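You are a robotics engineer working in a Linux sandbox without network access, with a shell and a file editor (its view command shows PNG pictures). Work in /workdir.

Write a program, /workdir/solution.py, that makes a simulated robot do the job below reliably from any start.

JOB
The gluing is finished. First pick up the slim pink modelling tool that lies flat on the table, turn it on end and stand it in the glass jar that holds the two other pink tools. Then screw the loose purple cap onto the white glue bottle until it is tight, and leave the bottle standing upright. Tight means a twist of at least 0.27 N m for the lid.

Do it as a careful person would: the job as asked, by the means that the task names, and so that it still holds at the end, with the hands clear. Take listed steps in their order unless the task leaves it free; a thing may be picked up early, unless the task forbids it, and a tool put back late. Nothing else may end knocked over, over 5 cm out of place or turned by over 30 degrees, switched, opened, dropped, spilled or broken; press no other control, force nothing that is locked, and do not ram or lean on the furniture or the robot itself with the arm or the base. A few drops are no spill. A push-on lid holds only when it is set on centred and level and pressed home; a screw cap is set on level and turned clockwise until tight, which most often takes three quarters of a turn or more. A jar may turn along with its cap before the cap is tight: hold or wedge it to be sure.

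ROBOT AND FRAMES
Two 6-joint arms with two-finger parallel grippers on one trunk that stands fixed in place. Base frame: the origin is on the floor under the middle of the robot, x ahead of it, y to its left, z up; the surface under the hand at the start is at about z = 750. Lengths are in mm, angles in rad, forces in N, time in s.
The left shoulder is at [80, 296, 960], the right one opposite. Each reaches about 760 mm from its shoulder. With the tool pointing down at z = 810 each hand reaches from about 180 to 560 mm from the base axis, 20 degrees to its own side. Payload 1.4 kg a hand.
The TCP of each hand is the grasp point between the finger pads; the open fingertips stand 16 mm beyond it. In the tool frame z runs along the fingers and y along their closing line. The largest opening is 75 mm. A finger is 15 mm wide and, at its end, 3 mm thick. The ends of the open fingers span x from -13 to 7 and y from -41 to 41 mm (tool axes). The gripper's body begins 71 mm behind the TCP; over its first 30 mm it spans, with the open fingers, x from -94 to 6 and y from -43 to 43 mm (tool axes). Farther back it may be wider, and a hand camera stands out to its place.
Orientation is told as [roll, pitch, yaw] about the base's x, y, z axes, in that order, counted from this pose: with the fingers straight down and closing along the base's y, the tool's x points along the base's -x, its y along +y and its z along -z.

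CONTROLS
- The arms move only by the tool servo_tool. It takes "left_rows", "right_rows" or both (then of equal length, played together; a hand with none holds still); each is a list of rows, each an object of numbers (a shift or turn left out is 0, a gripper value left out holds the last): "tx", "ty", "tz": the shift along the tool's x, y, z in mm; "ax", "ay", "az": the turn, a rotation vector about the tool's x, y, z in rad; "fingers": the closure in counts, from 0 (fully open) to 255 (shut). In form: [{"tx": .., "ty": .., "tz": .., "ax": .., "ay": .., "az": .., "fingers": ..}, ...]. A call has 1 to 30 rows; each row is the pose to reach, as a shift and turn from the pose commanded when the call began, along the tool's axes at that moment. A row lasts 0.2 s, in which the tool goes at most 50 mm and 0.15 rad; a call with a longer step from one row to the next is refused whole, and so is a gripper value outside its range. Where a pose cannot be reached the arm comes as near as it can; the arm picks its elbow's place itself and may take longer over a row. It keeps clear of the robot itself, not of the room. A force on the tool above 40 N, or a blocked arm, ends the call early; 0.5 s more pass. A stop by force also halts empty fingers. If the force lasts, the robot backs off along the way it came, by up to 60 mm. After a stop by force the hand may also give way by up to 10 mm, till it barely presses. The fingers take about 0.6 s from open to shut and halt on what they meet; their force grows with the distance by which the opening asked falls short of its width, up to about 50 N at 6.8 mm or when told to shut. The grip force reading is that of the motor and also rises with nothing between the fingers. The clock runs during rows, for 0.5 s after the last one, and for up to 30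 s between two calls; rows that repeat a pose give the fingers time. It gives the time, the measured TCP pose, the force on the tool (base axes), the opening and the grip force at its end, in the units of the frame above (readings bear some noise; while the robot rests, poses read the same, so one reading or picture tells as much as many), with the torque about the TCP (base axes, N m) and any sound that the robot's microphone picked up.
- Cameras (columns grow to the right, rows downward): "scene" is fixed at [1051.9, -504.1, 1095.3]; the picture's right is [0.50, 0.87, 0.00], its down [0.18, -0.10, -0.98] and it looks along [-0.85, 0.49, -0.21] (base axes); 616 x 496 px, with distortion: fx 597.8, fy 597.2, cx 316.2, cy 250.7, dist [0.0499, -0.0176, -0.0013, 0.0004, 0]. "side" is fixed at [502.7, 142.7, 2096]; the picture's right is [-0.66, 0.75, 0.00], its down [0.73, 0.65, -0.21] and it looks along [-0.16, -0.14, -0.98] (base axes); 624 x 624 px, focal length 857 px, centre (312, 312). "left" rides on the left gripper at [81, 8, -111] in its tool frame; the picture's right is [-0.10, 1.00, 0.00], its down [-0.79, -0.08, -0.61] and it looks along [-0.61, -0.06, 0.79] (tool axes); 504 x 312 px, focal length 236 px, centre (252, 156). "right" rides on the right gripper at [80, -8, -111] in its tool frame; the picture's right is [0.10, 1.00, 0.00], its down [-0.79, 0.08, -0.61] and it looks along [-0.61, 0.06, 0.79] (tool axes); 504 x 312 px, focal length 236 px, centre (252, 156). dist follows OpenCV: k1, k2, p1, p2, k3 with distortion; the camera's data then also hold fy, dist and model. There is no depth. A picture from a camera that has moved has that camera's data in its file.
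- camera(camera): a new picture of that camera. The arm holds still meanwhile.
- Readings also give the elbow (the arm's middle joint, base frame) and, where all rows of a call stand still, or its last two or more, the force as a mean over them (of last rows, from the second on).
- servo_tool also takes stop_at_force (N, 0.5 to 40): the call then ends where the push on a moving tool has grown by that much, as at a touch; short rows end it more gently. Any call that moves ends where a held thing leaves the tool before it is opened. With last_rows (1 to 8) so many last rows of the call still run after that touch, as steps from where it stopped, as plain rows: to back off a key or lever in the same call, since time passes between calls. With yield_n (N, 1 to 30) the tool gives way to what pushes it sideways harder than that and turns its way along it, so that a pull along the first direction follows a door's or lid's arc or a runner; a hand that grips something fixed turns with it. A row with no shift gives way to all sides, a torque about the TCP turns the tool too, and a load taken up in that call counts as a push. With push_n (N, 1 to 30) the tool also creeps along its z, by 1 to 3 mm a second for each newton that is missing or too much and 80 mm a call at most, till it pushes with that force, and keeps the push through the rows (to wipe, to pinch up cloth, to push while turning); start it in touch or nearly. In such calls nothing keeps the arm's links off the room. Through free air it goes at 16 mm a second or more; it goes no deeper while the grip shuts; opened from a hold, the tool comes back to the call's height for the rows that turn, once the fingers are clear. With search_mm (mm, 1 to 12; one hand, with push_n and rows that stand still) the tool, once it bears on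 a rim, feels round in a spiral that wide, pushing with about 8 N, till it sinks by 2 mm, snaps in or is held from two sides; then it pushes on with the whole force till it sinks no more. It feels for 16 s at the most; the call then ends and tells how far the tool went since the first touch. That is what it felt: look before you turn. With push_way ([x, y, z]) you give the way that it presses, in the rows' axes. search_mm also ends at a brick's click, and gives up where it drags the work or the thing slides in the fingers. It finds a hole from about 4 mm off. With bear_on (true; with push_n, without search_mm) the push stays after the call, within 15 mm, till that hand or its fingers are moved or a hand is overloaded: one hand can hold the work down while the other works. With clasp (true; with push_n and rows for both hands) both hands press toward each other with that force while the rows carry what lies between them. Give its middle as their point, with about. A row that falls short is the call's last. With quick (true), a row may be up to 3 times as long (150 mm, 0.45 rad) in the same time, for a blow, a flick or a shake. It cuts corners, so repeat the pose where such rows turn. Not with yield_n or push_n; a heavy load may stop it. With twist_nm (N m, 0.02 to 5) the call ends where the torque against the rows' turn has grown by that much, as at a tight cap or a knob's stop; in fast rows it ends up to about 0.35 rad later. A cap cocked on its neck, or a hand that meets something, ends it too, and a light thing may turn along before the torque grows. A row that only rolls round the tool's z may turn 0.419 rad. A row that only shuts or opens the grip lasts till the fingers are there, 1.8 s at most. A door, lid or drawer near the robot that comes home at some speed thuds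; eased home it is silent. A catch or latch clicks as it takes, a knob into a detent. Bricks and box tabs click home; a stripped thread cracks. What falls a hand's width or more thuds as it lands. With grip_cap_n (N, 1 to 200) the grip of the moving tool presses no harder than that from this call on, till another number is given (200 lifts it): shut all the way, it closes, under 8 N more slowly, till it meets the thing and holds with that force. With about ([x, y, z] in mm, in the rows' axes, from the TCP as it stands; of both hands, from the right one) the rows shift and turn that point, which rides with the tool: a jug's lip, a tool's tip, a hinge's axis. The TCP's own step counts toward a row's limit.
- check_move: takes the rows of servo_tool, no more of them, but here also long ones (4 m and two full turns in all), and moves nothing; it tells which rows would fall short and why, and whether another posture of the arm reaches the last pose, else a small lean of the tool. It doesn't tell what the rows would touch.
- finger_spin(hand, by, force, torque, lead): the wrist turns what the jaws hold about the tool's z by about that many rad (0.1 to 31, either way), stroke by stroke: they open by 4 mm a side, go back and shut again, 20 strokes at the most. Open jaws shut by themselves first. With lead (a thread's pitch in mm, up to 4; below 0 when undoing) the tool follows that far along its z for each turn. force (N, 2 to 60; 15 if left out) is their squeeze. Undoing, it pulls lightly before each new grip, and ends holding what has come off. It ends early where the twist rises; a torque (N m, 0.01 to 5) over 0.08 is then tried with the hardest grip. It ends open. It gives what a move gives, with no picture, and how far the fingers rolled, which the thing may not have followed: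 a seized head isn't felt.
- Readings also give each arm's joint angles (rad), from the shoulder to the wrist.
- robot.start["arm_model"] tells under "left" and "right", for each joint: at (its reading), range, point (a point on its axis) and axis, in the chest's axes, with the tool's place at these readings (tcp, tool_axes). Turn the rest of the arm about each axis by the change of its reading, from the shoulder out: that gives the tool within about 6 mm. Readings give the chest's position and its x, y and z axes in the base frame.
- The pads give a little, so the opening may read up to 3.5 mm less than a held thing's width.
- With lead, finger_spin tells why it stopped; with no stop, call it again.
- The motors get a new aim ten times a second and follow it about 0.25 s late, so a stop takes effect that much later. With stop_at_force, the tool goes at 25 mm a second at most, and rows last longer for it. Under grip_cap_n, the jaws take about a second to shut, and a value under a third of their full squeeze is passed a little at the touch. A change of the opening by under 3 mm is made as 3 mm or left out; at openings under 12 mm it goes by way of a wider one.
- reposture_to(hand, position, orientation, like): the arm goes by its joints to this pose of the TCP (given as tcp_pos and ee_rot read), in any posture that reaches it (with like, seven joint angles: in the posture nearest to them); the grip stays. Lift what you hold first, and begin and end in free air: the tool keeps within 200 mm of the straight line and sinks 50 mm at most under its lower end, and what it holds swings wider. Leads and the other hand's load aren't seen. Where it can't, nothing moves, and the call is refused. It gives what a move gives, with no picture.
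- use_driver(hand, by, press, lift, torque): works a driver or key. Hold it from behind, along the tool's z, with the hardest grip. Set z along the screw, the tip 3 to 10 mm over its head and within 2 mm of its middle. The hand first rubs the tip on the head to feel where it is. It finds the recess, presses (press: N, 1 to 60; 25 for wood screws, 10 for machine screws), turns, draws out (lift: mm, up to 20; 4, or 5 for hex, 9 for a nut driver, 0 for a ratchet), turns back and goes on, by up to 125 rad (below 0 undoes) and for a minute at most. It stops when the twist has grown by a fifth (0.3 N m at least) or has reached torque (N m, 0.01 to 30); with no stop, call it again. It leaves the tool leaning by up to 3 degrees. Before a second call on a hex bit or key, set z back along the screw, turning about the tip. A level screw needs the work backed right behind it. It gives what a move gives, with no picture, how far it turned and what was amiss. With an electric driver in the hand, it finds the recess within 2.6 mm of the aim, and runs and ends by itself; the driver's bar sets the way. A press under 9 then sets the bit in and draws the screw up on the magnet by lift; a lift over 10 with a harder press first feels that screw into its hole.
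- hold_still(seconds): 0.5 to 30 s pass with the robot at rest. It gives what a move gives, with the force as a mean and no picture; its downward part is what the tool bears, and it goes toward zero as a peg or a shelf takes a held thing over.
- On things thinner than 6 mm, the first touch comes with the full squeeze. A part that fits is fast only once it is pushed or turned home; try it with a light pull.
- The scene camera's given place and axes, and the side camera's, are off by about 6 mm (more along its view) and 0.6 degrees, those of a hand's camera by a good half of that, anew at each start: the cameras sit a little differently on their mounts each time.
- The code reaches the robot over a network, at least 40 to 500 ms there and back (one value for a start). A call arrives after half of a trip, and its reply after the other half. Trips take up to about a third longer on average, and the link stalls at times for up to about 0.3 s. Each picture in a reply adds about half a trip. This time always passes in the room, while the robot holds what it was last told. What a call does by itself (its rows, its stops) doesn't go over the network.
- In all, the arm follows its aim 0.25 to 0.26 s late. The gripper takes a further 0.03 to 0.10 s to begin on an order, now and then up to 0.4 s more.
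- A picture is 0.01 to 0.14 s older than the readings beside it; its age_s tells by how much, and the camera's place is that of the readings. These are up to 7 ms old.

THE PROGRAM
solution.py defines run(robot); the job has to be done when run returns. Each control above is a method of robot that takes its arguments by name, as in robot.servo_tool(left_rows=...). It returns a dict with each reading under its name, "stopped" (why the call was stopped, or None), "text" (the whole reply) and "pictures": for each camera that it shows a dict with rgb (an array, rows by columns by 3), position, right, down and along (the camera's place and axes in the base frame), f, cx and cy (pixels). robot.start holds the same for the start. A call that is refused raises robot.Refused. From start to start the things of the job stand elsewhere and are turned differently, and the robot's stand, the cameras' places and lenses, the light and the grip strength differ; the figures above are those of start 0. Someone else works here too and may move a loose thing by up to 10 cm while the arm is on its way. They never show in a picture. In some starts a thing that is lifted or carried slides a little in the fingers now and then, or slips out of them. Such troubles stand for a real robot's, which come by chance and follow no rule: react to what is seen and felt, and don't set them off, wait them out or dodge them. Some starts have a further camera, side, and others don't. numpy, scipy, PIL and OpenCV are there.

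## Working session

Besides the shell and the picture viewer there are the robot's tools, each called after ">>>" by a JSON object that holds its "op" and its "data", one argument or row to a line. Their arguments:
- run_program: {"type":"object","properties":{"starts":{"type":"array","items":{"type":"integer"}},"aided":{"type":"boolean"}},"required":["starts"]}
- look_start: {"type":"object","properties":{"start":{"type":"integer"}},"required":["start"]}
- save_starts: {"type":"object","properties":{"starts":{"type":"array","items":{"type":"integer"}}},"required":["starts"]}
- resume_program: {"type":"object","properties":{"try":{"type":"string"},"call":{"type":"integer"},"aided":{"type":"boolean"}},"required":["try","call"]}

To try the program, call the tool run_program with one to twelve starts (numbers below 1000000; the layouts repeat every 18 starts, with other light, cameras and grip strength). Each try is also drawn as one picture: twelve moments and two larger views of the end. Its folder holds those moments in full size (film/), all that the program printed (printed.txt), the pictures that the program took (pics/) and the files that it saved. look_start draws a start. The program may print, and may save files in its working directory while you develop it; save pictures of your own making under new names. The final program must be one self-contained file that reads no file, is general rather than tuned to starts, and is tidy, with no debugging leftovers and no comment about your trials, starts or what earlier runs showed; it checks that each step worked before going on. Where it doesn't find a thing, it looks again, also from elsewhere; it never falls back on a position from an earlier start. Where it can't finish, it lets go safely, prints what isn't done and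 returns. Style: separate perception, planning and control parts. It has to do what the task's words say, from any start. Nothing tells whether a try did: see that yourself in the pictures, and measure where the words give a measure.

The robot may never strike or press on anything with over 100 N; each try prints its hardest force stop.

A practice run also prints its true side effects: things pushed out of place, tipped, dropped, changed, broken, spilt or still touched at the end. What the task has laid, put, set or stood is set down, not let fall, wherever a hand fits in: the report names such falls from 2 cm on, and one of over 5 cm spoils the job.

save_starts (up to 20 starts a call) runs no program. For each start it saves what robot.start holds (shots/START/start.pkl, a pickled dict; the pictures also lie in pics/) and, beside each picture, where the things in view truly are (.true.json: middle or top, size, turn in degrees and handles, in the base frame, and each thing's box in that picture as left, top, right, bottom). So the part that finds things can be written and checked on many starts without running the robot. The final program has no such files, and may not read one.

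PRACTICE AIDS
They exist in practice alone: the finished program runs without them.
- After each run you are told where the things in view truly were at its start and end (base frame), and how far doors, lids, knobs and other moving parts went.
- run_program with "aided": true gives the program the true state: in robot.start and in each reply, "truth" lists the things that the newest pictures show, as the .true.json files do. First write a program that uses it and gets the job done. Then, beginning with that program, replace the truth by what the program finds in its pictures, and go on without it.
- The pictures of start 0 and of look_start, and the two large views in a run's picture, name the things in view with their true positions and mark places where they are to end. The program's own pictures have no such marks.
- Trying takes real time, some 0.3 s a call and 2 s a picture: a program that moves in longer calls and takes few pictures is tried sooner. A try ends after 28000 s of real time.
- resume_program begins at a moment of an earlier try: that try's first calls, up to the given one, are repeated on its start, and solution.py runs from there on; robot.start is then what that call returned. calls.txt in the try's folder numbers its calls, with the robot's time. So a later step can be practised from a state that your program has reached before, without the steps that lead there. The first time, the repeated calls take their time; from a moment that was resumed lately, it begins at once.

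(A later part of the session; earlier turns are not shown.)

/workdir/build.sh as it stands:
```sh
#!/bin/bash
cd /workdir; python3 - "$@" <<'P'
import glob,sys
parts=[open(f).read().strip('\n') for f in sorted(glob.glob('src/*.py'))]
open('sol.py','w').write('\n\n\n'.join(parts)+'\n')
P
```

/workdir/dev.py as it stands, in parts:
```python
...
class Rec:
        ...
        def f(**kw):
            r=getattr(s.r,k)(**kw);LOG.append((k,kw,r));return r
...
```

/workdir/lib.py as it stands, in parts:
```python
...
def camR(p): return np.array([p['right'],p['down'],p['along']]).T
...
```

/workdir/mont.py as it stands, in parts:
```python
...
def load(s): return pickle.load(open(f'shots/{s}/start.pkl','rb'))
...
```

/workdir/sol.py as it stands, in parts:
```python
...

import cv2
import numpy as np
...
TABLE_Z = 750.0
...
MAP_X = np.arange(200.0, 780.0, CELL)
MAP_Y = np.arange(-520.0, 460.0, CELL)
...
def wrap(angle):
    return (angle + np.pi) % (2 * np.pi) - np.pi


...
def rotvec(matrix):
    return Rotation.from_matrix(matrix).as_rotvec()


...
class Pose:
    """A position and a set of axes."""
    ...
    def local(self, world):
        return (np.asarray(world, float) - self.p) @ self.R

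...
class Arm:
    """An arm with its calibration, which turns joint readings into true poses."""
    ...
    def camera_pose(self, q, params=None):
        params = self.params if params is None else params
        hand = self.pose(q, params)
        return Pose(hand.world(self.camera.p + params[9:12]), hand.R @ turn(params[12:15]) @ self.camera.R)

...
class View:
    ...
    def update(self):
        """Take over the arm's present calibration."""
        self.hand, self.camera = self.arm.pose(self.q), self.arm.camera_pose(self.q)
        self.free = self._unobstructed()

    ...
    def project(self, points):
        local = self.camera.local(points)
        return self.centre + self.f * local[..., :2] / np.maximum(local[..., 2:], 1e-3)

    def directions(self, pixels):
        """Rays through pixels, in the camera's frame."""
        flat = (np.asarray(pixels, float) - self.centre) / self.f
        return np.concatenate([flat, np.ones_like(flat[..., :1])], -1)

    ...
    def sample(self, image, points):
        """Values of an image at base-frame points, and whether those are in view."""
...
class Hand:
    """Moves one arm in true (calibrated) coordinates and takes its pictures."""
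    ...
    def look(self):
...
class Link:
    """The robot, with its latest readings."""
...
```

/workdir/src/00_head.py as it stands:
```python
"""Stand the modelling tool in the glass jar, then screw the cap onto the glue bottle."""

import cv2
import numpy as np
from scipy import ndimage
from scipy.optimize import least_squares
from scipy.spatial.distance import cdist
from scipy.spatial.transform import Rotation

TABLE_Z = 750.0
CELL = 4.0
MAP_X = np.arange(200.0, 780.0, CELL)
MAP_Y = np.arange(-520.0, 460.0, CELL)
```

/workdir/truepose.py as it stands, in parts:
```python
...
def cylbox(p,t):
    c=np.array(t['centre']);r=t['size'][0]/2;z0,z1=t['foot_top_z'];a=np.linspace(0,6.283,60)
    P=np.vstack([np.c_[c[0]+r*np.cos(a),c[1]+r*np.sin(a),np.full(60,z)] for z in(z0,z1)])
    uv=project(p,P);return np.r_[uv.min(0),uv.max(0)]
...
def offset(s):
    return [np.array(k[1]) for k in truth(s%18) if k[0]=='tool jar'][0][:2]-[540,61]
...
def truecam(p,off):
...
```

```bash
cd /workdir && for f in dev.py e4.py lib.py truepose.py world.py ref.py; do echo "#### $f"; cat $f; done; ls; ls runs runs/006_start0 | head -40
```

```text
#### dev.py
import pickle
LOG=[]
class Rec:
    def __init__(s,robot): s.r=robot;s.start=robot.start;s.Refused=robot.Refused;LOG.append(('start',None,robot.start))
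    def __getattr__(s,k):
        def f(**kw):
            r=getattr(s.r,k)(**kw);LOG.append((k,kw,r));return r
        return f
def save(): pickle.dump(LOG,open('log.pkl','wb'))
np.set_printoptions(precision=2,suppress=True,linewidth=170)
#### e4.py
def run(robot):
    import os
    print(os.getcwd(),os.path.exists('/workdir/ref.png'))
    link=Link(Rec(robot));L,R=Hand(link,'left'),Hand(link,'right');views=[]
    for h in(R,L):
        b=h.arm.chain.base;q=h.arm.solve(Pose(at_height(b+240*heading(azimuth(h.pose.p-b)),1020),h.pose.R))
        h.follow([q,posture(h.arm,*PARKED)])
    for h in(R,L):
        for v in SURVEY:
            ok=h.follow([posture(h.arm,*v[:5])],gap=v[5],rest=2);views.append(h.look())
            if not ok: print('short',v,link.readings['text'])
        h.follow([posture(h.arm,*PARKED)])
    save()
#### lib.py
import pickle,cv2,numpy as np,json
from scipy.spatial.transform import Rotation as Rot
np.set_printoptions(precision=3,suppress=True,linewidth=170)
def load(s): return pickle.load(open(f'/workdir/shots/{s}/start.pkl','rb'))
R0=np.diag([-1.,1,-1])
def toolR(rpy): return Rot.from_euler('xyz',rpy).as_matrix()@R0
def camR(p): return np.array([p['right'],p['down'],p['along']]).T
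def project(p,X):
    X=np.atleast_2d(np.array(X,float)); c=(X-p['position'])@camR(p)
    x=c[:,0]/c[:,2];y=c[:,1]/c[:,2]
    if 'dist' in p:
        k1,k2,p1,p2,k3=p['dist']; r=x*x+y*y; g=1+k1*r+k2*r*r+k3*r**3
        x,y=x*g+2*p1*x*y+p2*(r+2*x*x),y*g+p1*(r+2*y*y)+2*p2*x*y
    return np.c_[p['f']*x+p['cx'],p.get('fy',p['f'])*y+p['cy']]
def truth(s):
    th={}
    for c in ['scene','side','left','right']:
        try: j=json.load(open(f'/workdir/shots/{s}/pics/000_{c}.true.json'))
        except: continue
        for t in j['things']:
            th[(t['name'],tuple(t.get('centre',t.get('top'))))]=t
    return th
#### truepose.py
# development only
from ref import *
import os
def cylbox(p,t):
    c=np.array(t['centre']);r=t['size'][0]/2;z0,z1=t['foot_top_z'];a=np.linspace(0,6.283,60)
    P=np.vstack([np.c_[c[0]+r*np.cos(a),c[1]+r*np.sin(a),np.full(60,z)] for z in(z0,z1)])
    uv=project(p,P);return np.r_[uv.min(0),uv.max(0)]
def fixside(s):
    d=load(s);p=d['pictures']['side'];j=json.load(open(f'/workdir/shots/{s}/pics/000_side.true.json'))
    ts=[t for t in j['things'] if 'box' in t and 'size' in t and ('lid' in t['name'] or t['name'] in('sunflower bead',)) and min(t['box'])>0 and max(t['box'])<623]
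    def res(x):
        q=posed(p,x);return np.r_[np.concatenate([(cylbox(q,t)-t['box'])/.5 for t in ts]),x[:3]/6,x[3:]/.008]
    r=least_squares(res,np.zeros(6),loss='soft_l1',x_scale=[1,1,1,.001,.001,.001]);return posed(p,r.x),len(ts),np.abs(r.fun).mean()
def offset(s):
    return [np.array(k[1]) for k in truth(s%18) if k[0]=='tool jar'][0][:2]-[540,61]
def gray(o):
    g=np.log(o.astype(np.float32).mean(2)+8);return cv2.GaussianBlur(g,(0,0),.9)-cv2.GaussianBlur(g,(0,0),6)
def match(gref,mref,g,m,pts,R,h=10,thr=.7):
    out=[]
    for x,y in pts:
        if x-h-R<0 or y-h-R<0 or x+h+R>=g.shape[1] or y+h+R>=g.shape[0] or not m[y,x]: continue
        c=cv2.matchTemplate(g[y-h-R:y+h+R+1,x-h-R:x+h+R+1],gref[y-h:y+h+1,x-h:x+h+1],cv2.TM_CCOEFF_NORMED)
        _,mx,_,(a,b)=cv2.minMaxLoc(c)
        if mx<thr or a in(0,2*R) or b in(0,2*R): continue
        da=.5*(c[b,a-1]-c[b,a+1])/(c[b,a-1]-2*mx+c[b,a+1]-1e-9);db=.5*(c[b-1,a]-c[b+1,a])/(c[b-1,a]-2*mx+c[b+1,a]-1e-9)
        out.append((x,y,x+a-R+da,y+b-R+db))
    return np.array(out).reshape(-1,4)
def buildref():
    os_=[]
    for s in range(36):
        try: q,n,e=fixside(s)
        except Exception as ex: continue
        if n<3: continue
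        o,m,_=ortho(q,offset(s),z=751);os_.append((s,o,m));print(s,n,round(e,2),end=' | ')
    st=np.array([np.where(m[...,None],o/np.median(o[200:260,500:640].reshape(-1,3),0)*[130,110,80],np.nan) for s,o,m in os_],np.float32)
    ref=np.nan_to_num(np.nanmedian(st,0)).clip(0,255).astype(np.uint8);cv2.imwrite('ref.png',ref[...,::-1])
_R={}
def refpts():
    if not _R:
        ref=cv2.imread('/workdir/ref.png')[...,::-1];g=gray(ref);m=cv2.erode((ref.sum(2)>0).astype(np.uint8),np.ones((25,25)))
        def cut(x,y,r): cv2.circle(m,(int(y-Y0),int(x-X0)),r,0,-1)
        for c in [(545,-210,65),(580,-98,55),(540,61,60),(555,-10,50),(350,170,75),(455,205,70),(385,335,100),(390,-250,100),(535,200,38),(562,258,38),(522,312,38),(420,110,28),(438,-94,20),(454,-29,20),(331,-5,16),(490,-100,14),(501,-53,20),(508,-20,14)]: cut(*c)
        m[:28]=0;m[:200,730:]=0
        pts=cv2.goodFeaturesToTrack(g,500,.002,7,mask=m,blockSize=9).reshape(-1,2).astype(int)
        _R.update(g=g,m=m,pts=pts)
    return _R['g'],_R['m'],_R['pts']
def truecam(p,off):
    g0,m0,pts=refpts();q=p;x=np.zeros(6)
    for it,R in enumerate((45,12,4,3)):
        o,m,uv=ortho(q,off,z=751);M=match(g0,m0,gray(o),m,pts,R,h=13 if it==0 else 9,thr=.55 if it==0 else .7)
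        if len(M)<8: return None
        P=np.c_[M[:,1]+X0+off[0],M[:,0]+Y0+off[1],np.full(len(M),751.)]
        U=project(q,np.c_[M[:,3]+X0+off[0],M[:,2]+Y0+off[1],np.full(len(M),751.)])
        if it==0:
            Hh,inl=cv2.estimateAffine2D(M[:,:2].copy(),M[:,2:].copy(),ransacReprojThreshold=4)
            if inl is None: return None
            P=P[inl.ravel()>0];U=U[inl.ravel()>0]
        f=lambda x: np.r_[(project(posed(p,x),P)-U).ravel()/.5,x[:3]/(15 if it<2 else 40)]
        r=least_squares(f,x,loss='cauchy',x_scale=[1,1,1,.003,.003,.003]);x=r.x;q=posed(p,x)
    n=(np.hypot(*r.fun[:-3].reshape(-1,2).T)<2).sum()
    cov=np.linalg.inv(r.jac.T@r.jac)
    return q,x,n,np.sqrt(np.diag(cov))
if __name__=='__main__': buildref()
#### world.py
# development only: true height map of a layout
from sol import *
import lib
def layout(s):
    th=lib.truth(s%18);off=[np.array(k[1]) for k in th if k[0]=='tool jar'][0]-[540,61,756]
    return off,[np.array(k[1]) for k in th if k[0]=='glue bottle'][0]
def heights(s,skip=(),cone=False):
    off,b=layout(s);X,Y=np.meshgrid(MAP_X-off[0],MAP_Y-off[1],indexing='ij');H=np.full(X.shape,750.)
    def cyl(x,y,r,z): H[:]=np.where(np.hypot(X-x,Y-y)<=r,np.maximum(H,z),H)
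    def rod(a,b):
        for t in np.linspace(0,1,30): p=np.array(a)*(1-t)+np.array(b)*t;cyl(p[0],p[1],4.5,p[2])
    for c in [(545,-210,32,905),(545,-210,24,935),(545,-210,16,977),(580,-98,38,810),(350,170,35,840),(385,335,75,805),(402,-240,70,815),(402,-240,90,780),(535,200,21,782),(562,258,21,782),(522,312,21,782),(556,-12,42,775),(438,-94,13,763),(454,-29,13,762),(331,-5,12,761)]: cyl(*c)
    if 'jar' not in skip: cyl(540,61,35,868);rod((543,45,755),(528,90,896));rod((555,52,755),(535,93,900))
    if 'bottle' not in skip:
        for r,z in((27,865),(22,875),(16,883),(13,903)): cyl(*(b-off)[:2],r,z)
    rod((343,165,755),(325,135,920));rod((349,178,755),(333,210,920));rod((359,168,755),(393,162,920))
    if cone: cyl(350,170,48,922)
    return H
def arms(s):
    d=lib.load(s);A={}
    for h in('left','right'):
        a=Arm(h,d);p=d['pictures'][h];t=Pose(d[h+'_tcp_pos'],lib.toolR(d[h+'_ee_rot']))
        a.camera=Pose(t.local(p['position']),t.R.T@lib.camR(p));A[h]=a
    return A
#### ref.py
# development only: true pose of the fixed cameras from the truth boxes, and a reference map of the table
from kin import *
from scipy.optimize import least_squares
def posed(p,x):
    q=dict(p);R=Rot.from_rotvec(x[3:]).as_matrix()@Rot.from_matrix(camR(p)).as_matrix()
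    q['position']=np.array(p['position'])+x[:3];q['right'],q['down'],q['along']=R.T;return q
X0,Y0,W,H=230,-520,1000,560   # rows = x, columns = y
def ortho(p,off=(0,0),z=750.5,s=1.):
    xs,ys=np.meshgrid(np.arange(0,H,s)+X0+off[0],np.arange(0,W,s)+Y0+off[1],indexing='ij')
    P=np.c_[xs.ravel(),ys.ravel(),np.full(xs.size,z)]
    uv=project(p,P).astype(np.float32); uv[((P-p['position'])@p['along'])<10]=-1
    uv=uv.reshape(*xs.shape,2)
    m=(uv[...,0]>1)&(uv[...,1]>1)&(uv[...,0]<p['rgb'].shape[1]-2)&(uv[...,1]<p['rgb'].shape[0]-2)
    return cv2.remap(p['rgb'],uv[...,0]-.5,uv[...,1]-.5,cv2.INTER_CUBIC),m,uv
def blob(p,X,r):
    uv=project(p,X)[0];im=p['rgb'].astype(float)
    return uv
if __name__=='__main__':
    for s in (0,1,2,3,9,10,12,14):
        d=load(s);j=json.load(open(f'shots/{s}/pics/000_side.true.json'))
        p=d['pictures']['side']
        for t in j['things']:
            if 'box' in t and 'lid' in t['name']:
                b=t['box'];print(s,t['name'],b,project(p,t['centre'])[0]-[(b[0]+b[2])/2,(b[1]+b[3])/2])
    d=load(9);o,m,_=ortho(d['pictures']['side']);cv2.imwrite('v/a.png',cv2.resize(o[...,::-1],None,fx=1.6,fy=1.6,interpolation=cv2.INTER_CUBIC))
a1.py
a2.py
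a3.py
a4.py
a5.py
a6.py
a7.py
build.sh
cal.pkl
dev.py
e2.py
e3.py
e4.py
exp_head.py
kin.py
lib.py
mont.py
pics
ref.png
ref.py
runs
shots
sol.py
solution.py
src
start0
summ.py
t1.py
t2.py
t3.py
t4.py
truepose.py
v
world.py
runs:
003_start0
004_start0
004_start10
004_start3
004_start6
005_start3
006_start0
006_start1
006_start10
006_start15
006_start24
006_start5

runs/006_start0:
calls.txt
film
film.png
log.pkl
pics
printed.txt
solution.py
```

View /workdir/start0/pics/000_scene.png

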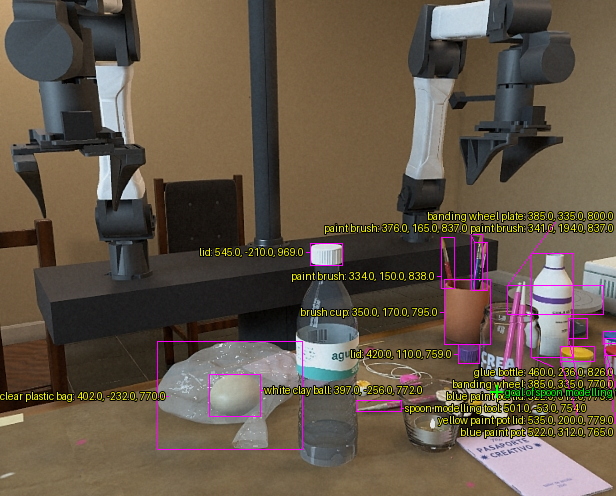

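```bash
cd /workdir && cat mont.py; cat > m6.py <<'E'
import pickle,sys,cv2,numpy as np
L=pickle.load(open(sys.argv[1]+'/log.pkl','rb'))
ims=[list(r['pictures'].values())[0]['rgb'] for k,kw,r in L if k=='camera']
a,b=int(sys.argv[2]),int(sys.argv[3]);ims=ims[a:b];n=int(sys.argv[4]) if len(sys.argv)>4 else 3
while len(ims)%n: ims.append(ims[0]*0)
cv2.imwrite('v/a.png',np.vstack([np.hstack(ims[i:i+n]) for i in range(0,len(ims),n)])[...,::-1])
E
python3 m6.py runs/006_start0 0 9; cp v/a.png v/b.png; python3 m6.py runs/006_start0 9 18
```

```text
import pickle,cv2,numpy as np,sys
def load(s): return pickle.load(open(f'shots/{s}/start.pkl','rb'))
ims=[load(s)['pictures']['left']['rgb'] for s in range(0,12)]
cv2.imwrite('v/c.png',np.vstack([np.hstack(ims[i:i+3]) for i in (0,3,6,9)])[...,::-1])
for s in range(36):
    d=load(s); print(s,[(c,p['rgb'].shape[:2],round(p['f'],1),'dist' in p) for c,p in d['pictures'].items()], d['pictures']['scene']['position'])
```

View /workdir/v/b.png

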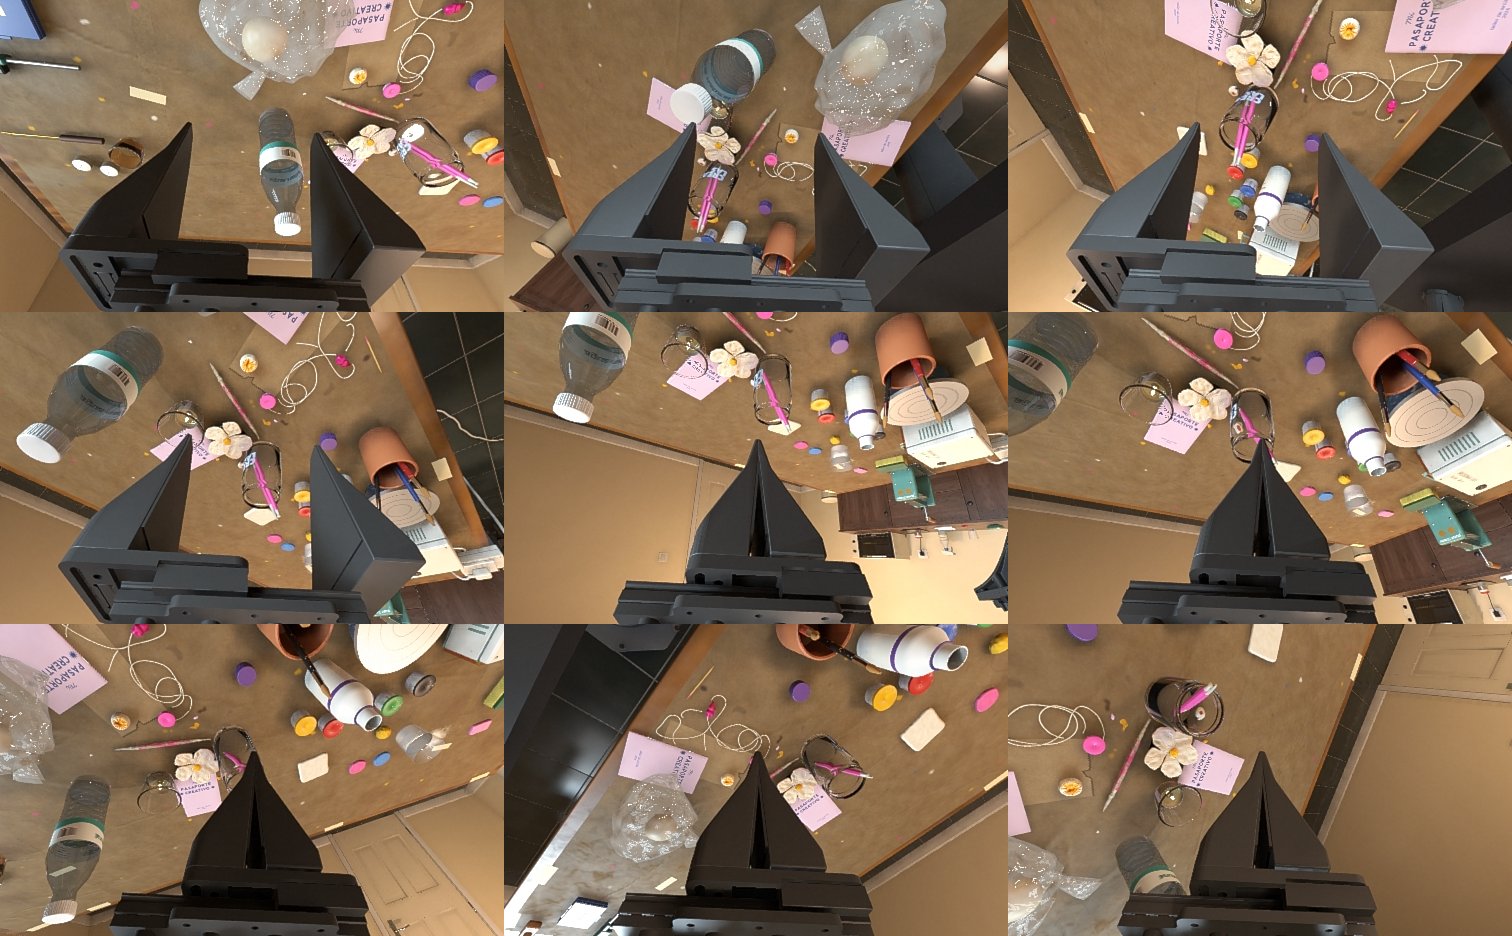

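View /workdir/v/a.png

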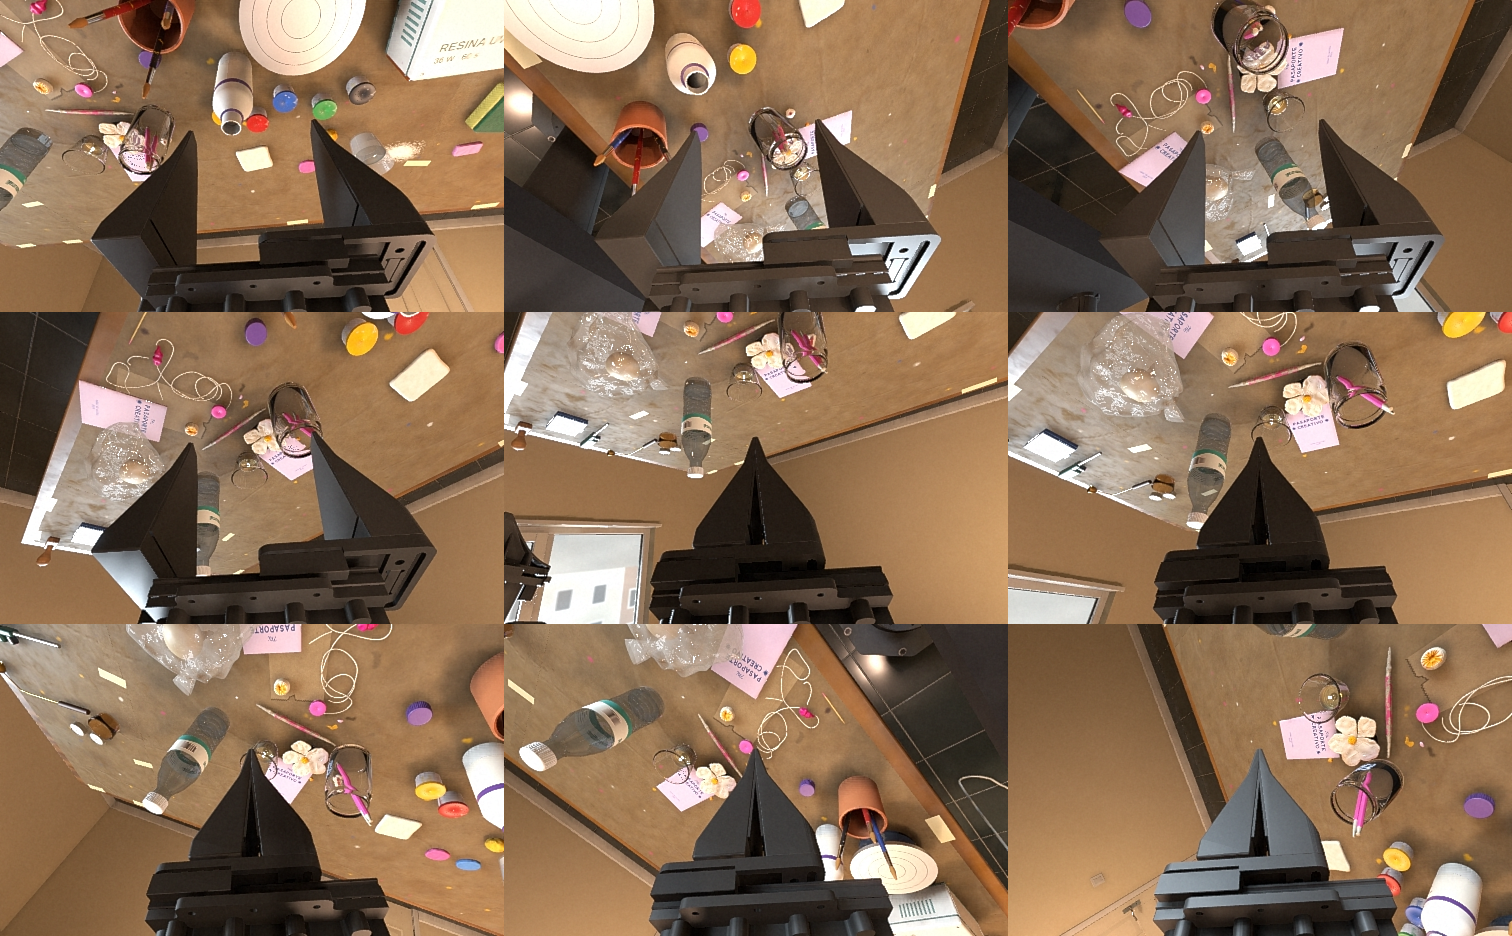

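```bash
cd /workdir && cat > src/21_calib.py <<'E'
PLAN_STEP = 1.25
PLAN = np.stack(np.broadcast_arrays(np.arange(MAP_X[0], MAP_X[-1], PLAN_STEP)[:, None],
                                    np.arange(MAP_Y[0], MAP_Y[-1], PLAN_STEP), TABLE_Z + 1), -1)


def plan_point(cells):
    """Base-frame points of (column, row) places in a plan view."""
    return PLAN[0, 0] + PLAN_STEP * np.c_[cells[:, 1], cells[:, 0], np.zeros(len(cells))]


def plan_view(view):
    """The table's texture as seen from above, and where it is seen sharply enough."""
    values, seen = view.sample(np.log(view.rgb.mean(2, dtype=np.float32) + 12), PLAN)
    reach = np.linalg.norm(PLAN - view.camera.p, axis=2)
    depth = view.camera.local(PLAN)[..., 2]
    seen &= depth * reach / (view.f * (view.camera.p[2] - TABLE_Z)) < 3.6
    texture = cv2.GaussianBlur(values, (0, 0), 0.9) - cv2.GaussianBlur(values, (0, 0), 7)
    return texture, cv2.erode(seen.astype(np.uint8), np.ones((15, 15), np.uint8))


def rough_ties(views, plans):
    """Pairs of pixels that show the same spot, found without a good calibration."""
    sift, found, ties = cv2.SIFT_create(500, contrastThreshold=0.02), [], []
    for texture, seen in plans:
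        keys, codes = sift.detectAndCompute((128 + 130 * texture).clip(0, 255).astype(np.uint8), seen)
        found.append((plan_point(np.array([k.pt for k in keys]).reshape(-1, 2)), codes,
                      np.radians([k.angle for k in keys])))
    for i, j in combinations(range(len(views)), 2):
        (a, codes_a, angles_a), (b, codes_b, angles_b) = found[i], found[j]
        if min(len(a), len(b)) < 3:
            continue
        cost = cdist(codes_a, codes_b)
        cost[(cdist(a, b) > 90) | (abs(wrap(angles_a[:, None] - angles_b)) > 0.5)] = 420
        best, ranked = cost.argmin(1), np.sort(cost, 1)
        good = (ranked[:, 0] < 0.72 * np.minimum(ranked[:, 1], 420)) & (cost.argmin(0)[best] == np.arange(len(a)))
        ties.append((i, j, views[i].project(a[good]), views[j].project(b[best[good]])))
    return ties


def peak_offset(left, middle, right):
    return 0.5 * (left - right) / (left - 2 * middle + right - 1e-9)


def fine_ties(views, plans, search, half=7):
    """The same, by patch correlation near the place that the calibration predicts."""
    ties, edge = [], half + search
    corners = []
    for texture, seen in plans:
        inner = np.zeros_like(seen)
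        inner[edge:-edge, edge:-edge] = seen[edge:-edge, edge:-edge]
        spots = cv2.goodFeaturesToTrack(texture, 220, 0.004, 8, mask=inner, blockSize=7)
        corners.append(np.zeros((0, 2), int) if spots is None else spots.reshape(-1, 2).astype(int))
    for i, j in combinations(range(len(views)), 2):
        rows = []
        for x, y in corners[i]:
            if not plans[j][1][y, x]:
                continue
            score = cv2.matchTemplate(plans[j][0][y - edge:y + edge + 1, x - edge:x + edge + 1],
                                      plans[i][0][y - half:y + half + 1, x - half:x + half + 1],
                                      cv2.TM_CCOEFF_NORMED)
            _, top, _, (u, v) = cv2.minMaxLoc(score)
            if top > 0.8 and 0 < u < 2 * search and 0 < v < 2 * search:
                rows.append((x, y, x + u - search + peak_offset(*score[v, u - 1:u + 2]),
                             y + v - search + peak_offset(*score[v - 1:v + 2, u])))
        rows = np.array(rows).reshape(-1, 4)
        ties.append((i, j, views[i].project(plan_point(rows[:, :2])), views[j].project(plan_point(rows[:, 2:]))))
    return ties


def adjust(views, ties, noise, anchors):
    """Fit the arms' errors so that tied pixels meet on the table. Gives the share that do."""
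    arms = list(dict.fromkeys(view.arm for view in views))
    index = [np.concatenate([np.full(len(tie[2]), tie[k]) for tie in ties]) for k in (0, 1)]
    rays = [np.vstack([views[tie[k]].directions(tie[2 + k]) for tie in ties]) for k in (0, 1)]

    def misses(x):
        params = dict(zip(arms, Arm.MEAN + Arm.SPREAD * x.reshape(len(arms), -1)))
        cameras = [view.arm.camera_pose(view.q, params[view.arm]) for view in views]
        places, axes = np.array([c.p for c in cameras]), np.array([c.R for c in cameras])
        hits, slopes = [], []
        for which, ray in zip(index, rays):
            ray = np.einsum("nij,nj->ni", axes[which], ray)
            slopes.append(ray[:, :2] / np.minimum(ray[:, 2:], -0.05))
            hits.append(places[which, :2] + slopes[-1] * (TABLE_Z + 1 - places[which, 2:]))
        miss, parallax = hits[0] - hits[1], slopes[0] - slopes[1]
        size = np.linalg.norm(parallax, axis=1) + 1e-9
        along = (miss * parallax).sum(1) / size / np.hypot(noise, 1.2 * size)
        across = (miss[:, 0] * parallax[:, 1] - miss[:, 1] * parallax[:, 0]) / size / noise
        return np.c_[along, across], params

    def residuals(x):
        miss, params = misses(x)
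        squared = (miss ** 2).sum(1, keepdims=True) + 1e-9
        robust = miss * np.sqrt(np.log1p(squared) / squared)
        return np.concatenate([0.5 * robust.ravel(), x] + [anchors[arm](params[arm]) for arm in arms if arm in anchors])

    start = np.concatenate([(arm.params - Arm.MEAN) / Arm.SPREAD for arm in arms])
    miss, params = misses(least_squares(residuals, start, max_nfev=12, ftol=1e-4).x)
    for arm in arms:
        arm.params = params[arm]
    for view in views:
        view.update()
    return np.linalg.norm(miss, axis=1) < 2


def calibrate(views, anchors):
    """Calibrate the arms from overlapping views of the table; gives the number of good ties."""
    ties = rough_ties(views, [plan_view(view) for view in views])
    for noise in (20, 6, 2):
        adjust(views, ties, noise, anchors)
    for search, noise in ((6, 1.0), (3, 0.5)):
        good = adjust(views, fine_ties(views, [plan_view(view) for view in views], search), noise, anchors)
    return int(good.sum())
E
sed -i 's/^import cv2$/from itertools import combinations\n\nimport cv2/' src/00_head.py
cat > rp.py <<'E'
# development: rebuild views from a log
from sol import *
import pickle,sys,time
np.set_printoptions(precision=2,suppress=True,linewidth=170)
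class Fake:
    def __init__(s,st): s.start=st
def replay(d,upto=None):
    Lg=pickle.load(open(d+'/log.pkl','rb'));f=Fake(Lg[0][2]);link=Link(f);H={n:Hand(link,n) for n in('left','right')};views=[]
    for n,(k,kw,r) in enumerate(Lg[1:upto],1):
        if k=='camera':
            if kw['camera'] not in H: continue
            f.camera=lambda camera,r=r:r;v=H[kw['camera']].look();v.pic=r['pictures'][kw['camera']];v.n=n;v.truth=r.get('truth');views.append(v)
        else: link.readings.update(r)
    return H,views,Lg
def startno(d): return int(d.rstrip('/').split('start')[-1])
E
cat > c1.py <<'E'
from rp import *
import truepose,lib,os
for d in sys.argv[1:]:
    H,V,Lg=replay(d);s=startno(d)
    fn=d+'/true.pkl'
    if not os.path.exists(fn): pickle.dump([truepose.truecam(v.pic,truepose.offset(s)) for v in V],open(fn,'wb'))
    T=pickle.load(open(fn,'rb'))
    t=time.time();n=calibrate(V,{});print(d,'ties',n,'t',round(time.time()-t,1))
    for h in H.values(): p=h.arm.params;print(' ',h.name,np.degrees(p[:6]),p[6:12],np.degrees(p[12:]))
    E=[]
    for v,t in zip(V,T):
        if t is None or t[2]<25: E.append(np.full(6,np.nan));continue
        E.append(np.r_[v.camera.p-t[0]['position'],np.degrees(rotvec(v.camera.R@lib.camR(t[0]).T))])
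    E=np.array(E)
    for a in(E[:9],E[9:]): print('   mean',np.nanmean(a,0),'sd',np.nanstd(a,0),np.isfinite(a[:,0]).sum())
    pickle.dump({k:h.arm.params for k,h in H.items()},open(d+'/cal.pkl','wb'))
E
./build.sh; time python3 c1.py runs/006_start*
```

```text
runs/006_start0 ties 1848 t 12.7
  left [ 0.292  0.421 -0.797  2.398  0.011  1.591] [ 1.268  1.749 -0.198  0.153 -1.666 -5.347] [-0.426  0.329  0.004  0.03  -0.005  0.347]
  right [-0.226 -0.402  0.479  5.105 -0.006  2.927] [14.732 -1.749 -3.258  0.253 -0.739 -0.438] [0.094 0.071 0.054 0.166 0.175 0.121]
   mean [-7.941 -0.782  4.087 -0.086  0.498 -0.258] sd [0.933 1.941 1.053 0.352 0.196 0.115] 7
   mean [-6.664 -1.425  3.614  0.155  0.625 -0.117] sd [1.719 2.166 2.554 0.293 0.177 0.146] 9
runs/006_start1 ties 1548 t 10.0
  left [ 0.335  0.462 -0.556  0.465  0.277  1.246] [ 2.997  0.61   0.864  0.91  -1.703 -0.646] [-0.568 -0.311  0.01   0.054  0.145  0.029]
  right [-0.05   0.357 -0.423  3.183 -0.085 -2.367] [13.003 -0.61  -1.826  2.82  -1.663 -5.646] [ 0.141 -0.565 -0.01   0.206  0.162  0.385]
   mean [ 1.613 -3.103  3.13   0.346  0.38  -0.223] sd [2.365 2.513 2.45  0.433 0.274 0.188] 8
   mean [ 2.789 -3.545  5.612  0.462  0.622 -0.082] sd [1.015 2.652 4.714 0.424 0.322 0.201] 9
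runs/006_start10 ties 1497 t 12.4
  left [-0.203  1.163 -0.736  2.719 -2.401  2.328] [10.941  1.726  0.294 -3.907 -0.715  0.512] [-0.005  0.205 -0.026  0.196  0.062  0.268]
  right [0.023 0.525 0.602 0.851 0.465 2.647] [ 5.059 -1.726  0.182 -6.192 -1.287 -3.952] [-0.385  0.119  0.065  0.288  0.19   0.009]
   mean [ 1.933 -1.556  1.166 -0.265  1.247 -0.474] sd [2.261 3.492 2.176 0.542 0.292 0.153] 9
   mean [ 5.142 -4.864  1.473  0.215  1.506 -0.259] sd [2.207 2.287 3.68  0.371 0.319 0.123] 9
runs/006_start15 ties 1134 t 11.0
  left [ 0.402  0.306  0.425 -2.447  0.682  3.346] [ 4.732 -0.271  7.159  1.167  0.967 -0.6  ] [-0.182  0.132 -0.062  0.165  0.2    0.022]
  right [ 0.149 -0.125  0.518 -0.442  1.364  3.764] [11.268  0.271  2.036  1.164 -1.94  -4.476] [-0.131  0.348  0.084  0.224  0.207  0.263]
   mean [ 8.653 -2.404  1.6    0.277  0.125 -0.21 ] sd [2.801 1.492 2.541 0.257 0.369 0.132] 9
   mean [11.174 -1.737  3.985  0.314  0.424 -0.174] sd [1.894 1.814 1.496 0.292 0.162 0.095] 8
runs/006_start24 ties 1586 t 12.0
  left [ 0.263  0.154 -0.418  2.093 -0.005  4.227] [ 7.135  2.766 -2.907  3.068 -4.048  1.211] [-0.156  0.014  0.007  0.154  0.147  0.109]
  right [ 0.196  0.135  0.264  2.093  0.08  -0.909] [ 8.865 -2.766 -0.947  2.128 -0.949 -1.837] [0.441 0.184 0.    0.105 0.16  0.183]
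   mean [-3.106  0.218  2.618 -0.277  0.256 -0.004] sd [1.918 3.536 1.193 0.475 0.228 0.174] 9
   mean [ 0.701 -0.516  3.121 -0.067  0.724  0.02 ] sd [2.13  2.576 2.492 0.313 0.128 0.204] 9
runs/006_start5 ties 1811 t 10.6
  left [-0.168  0.237  0.187 -0.052 -1.468 -3.071] [10.652  0.032  2.893 -0.697  0.334 -2.741] [-0.057  0.12   0.038  0.342  0.127  0.301]
  right [ 0.036 -0.099  0.548 -1.493 -0.555  1.089] [ 5.348 -0.032  1.456 -2.457 -2.961 -1.15 ] [ 0.128 -0.267  0.066  0.406  0.14   0.104]
   mean [ 7.143 -1.885  1.285  0.315  0.644  0.085] sd [2.37  3.447 2.243 0.488 0.337 0.098] 9
   mean [10.614  1.506  3.464 -0.084  1.167  0.047] sd [1.781 2.292 4.274 0.329 0.296 0.134] 9
real	1m42.260s
user	2m34.226s
sys	0m2.999s
```

```bash
cd /workdir && cat > c2.py <<'E'
from rp import *
import truepose,lib,os
d=sys.argv[1];H,V,Lg=replay(d);T=pickle.load(open(d+'/true.pkl','rb'));C=pickle.load(open(d+'/cal.pkl','rb'))
for k in H: H[k].arm.params=C[k]
print(V[3].truth if len(sys.argv)>2 else '')
for v,t in zip(V,T):
    v.update();tr=v.truth
    if isinstance(tr,dict): tr=tr.get(v.arm.name,tr); 
    if isinstance(tr,dict): tr=tr['things']
    o=[]
    for th in tr:
        if 'box' in th and 'size' in th and 'lid' in th['name'] and min(th['box'])>0 and th['box'][2]<503 and th['box'][3]<311 and t:
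            o.append((truepose.cylbox(t[0],th)-th['box']).round(1))
    print(v.n,t and t[2],o[:4])
E
python3 c2.py runs/006_start10 1 2>&1 | cut -c1-900 | head -40
```

```text
[{'name': 'spoon modelling tool', 'centre': [551.0, -53.0, 754.0], 'size': [163.0, 9.0, 8.0], 'yaw': 78.0, 'tilt': 0, 'foot_top_z': [750.0, 758.0]}, {'name': 'tool jar', 'top': [590.0, 61.0, 756.0], 'size': [50.0, 50.0], 'yaw': 111.0}, {'name': 'glue bottle', 'centre': [509.0, 195.0, 826.0], 'size': [54.0, 54.0, 153.0], 'yaw': -123.0, 'tilt': 0, 'foot_top_z': [750.0, 903.0]}, {'name': 'lid', 'centre': [595.0, -210.0, 969.0], 'size': [31.0, 31.0, 16.0], 'yaw': 130.0, 'tilt': 0, 'foot_top_z': [961.0, 977.0]}, {'name': 'pink booklet cover', 'centre': [380.0, -139.0, 753.0], 'handles': [[391.0, -179.0, 753.0]], 'moves': 'turns', 'axis': [-0.96, -0.27, 0.0], 'pivot': [368.0, -97.0, 753.0], 'now': -0.0, 'shut_open': [0.0, 178.0]}, {'name': 'pink booklet', 'centre': [380.0, -138.0, 751.0], 'size': [88.0, 131.0, 2.0], 'yaw': -74.0, 'tilt': 0, 'foot_top_z': [750.0, 753.0]}, {'name': 'cord offcut'
4 101 []
6 84 []
8 92 []
10 83 []
12 36 []
14 53 []
16 127 []
18 112 []
20 92 []
23 95 []
25 94 []
27 124 []
29 117 []
31 63 []
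33 127 []
35 165 []
37 131 []
39 91 []
```

```bash
cd /workdir && cat > c2.py <<'E'
from rp import *
import truepose,lib,os,copy
d=sys.argv[1];H,V,Lg=replay(d);T=pickle.load(open(d+'/true.pkl','rb'));C=pickle.load(open(d+'/cal.pkl','rb'))
for k in H: H[k].arm.params=C[k]
for v in V: v.update()
ties=fine_ties(V,[plan_view(v) for v in V],3)
def tri(V):
    out=[]
    for i,j,a,b in ties:
        if not len(a): continue
        ra,rb=V[i].rays(a),V[j].rays(b);w=V[i].camera.p-V[j].camera.p;c=(ra*rb).sum(1);da,db=ra@w,rb@w
        s=(c*db-da)/(1-c*c);t=(db-c*da)/(1-c*c);P=V[i].camera.p+ra*s[:,None];Q=V[j].camera.p+rb*t[:,None]
        out.append(np.c_[(P+Q)/2,np.linalg.norm(P-Q,axis=1),np.degrees(np.arccos(c))])
    return np.vstack(out)
A=tri(V)
for v,t in zip(V,T): v.camera=Pose(t[0]['position'],lib.camR(t[0]))
B=tri(V)
im=[]
for X in(A,B):
    X=X[X[:,4]>15];print(len(X),np.median(X[:,3]))
    for x in range(250,750,50):
        m=(X[:,0]>x)&(X[:,0]<x+50);print(x,m.sum(),np.percentile(X[m,2],[25,50,75]) if m.any() else '')
    I=(cv2.cvtColor((128+130*plan_view(V[11])[0]).clip(0,255).astype(np.uint8),cv2.COLOR_GRAY2BGR))
    for p in X:
        c=cv2.applyColorMap(np.uint8([[np.clip((p[2]-745)*20,0,255)]]),cv2.COLORMAP_JET)[0,0]
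        cv2.circle(I,(int((p[1]-MAP_Y[0])/PLAN_STEP),int((p[0]-MAP_X[0])/PLAN_STEP)),2,tuple(map(int,c)),-1)
    im.append(I)
cv2.imwrite('v/a.png',np.hstack(im))
E
python3 c2.py runs/006_start10
```

```text
3490 0.6063066985622554
250 11 [750.108 752.123 752.889]
300 190 [749.934 751.51  752.48 ]
350 574 [749.711 750.996 752.572]
400 650 [748.454 749.93  751.325]
450 852 [747.785 749.502 753.472]
500 755 [747.432 749.728 751.866]
550 381 [748.831 750.851 753.005]
600 55 [753.232 756.042 757.519]
650 21 [745.508 746.219 748.041]
700 1 [743.239 743.239 743.239]
3509 0.40483876005236447
250 8 [746.109 749.21  751.021]
300 103 [750.409 750.96  751.862]
350 545 [750.596 751.385 752.789]
400 688 [750.772 751.824 752.902]
450 820 [751.037 752.229 756.908]
500 775 [751.244 754.156 756.762]
550 480 [754.49  756.323 758.362]
600 59 [763.235 766.331 768.964]
650 30 [751.595 753.18  756.912]
700 1 [754.342 754.342 754.342]
```

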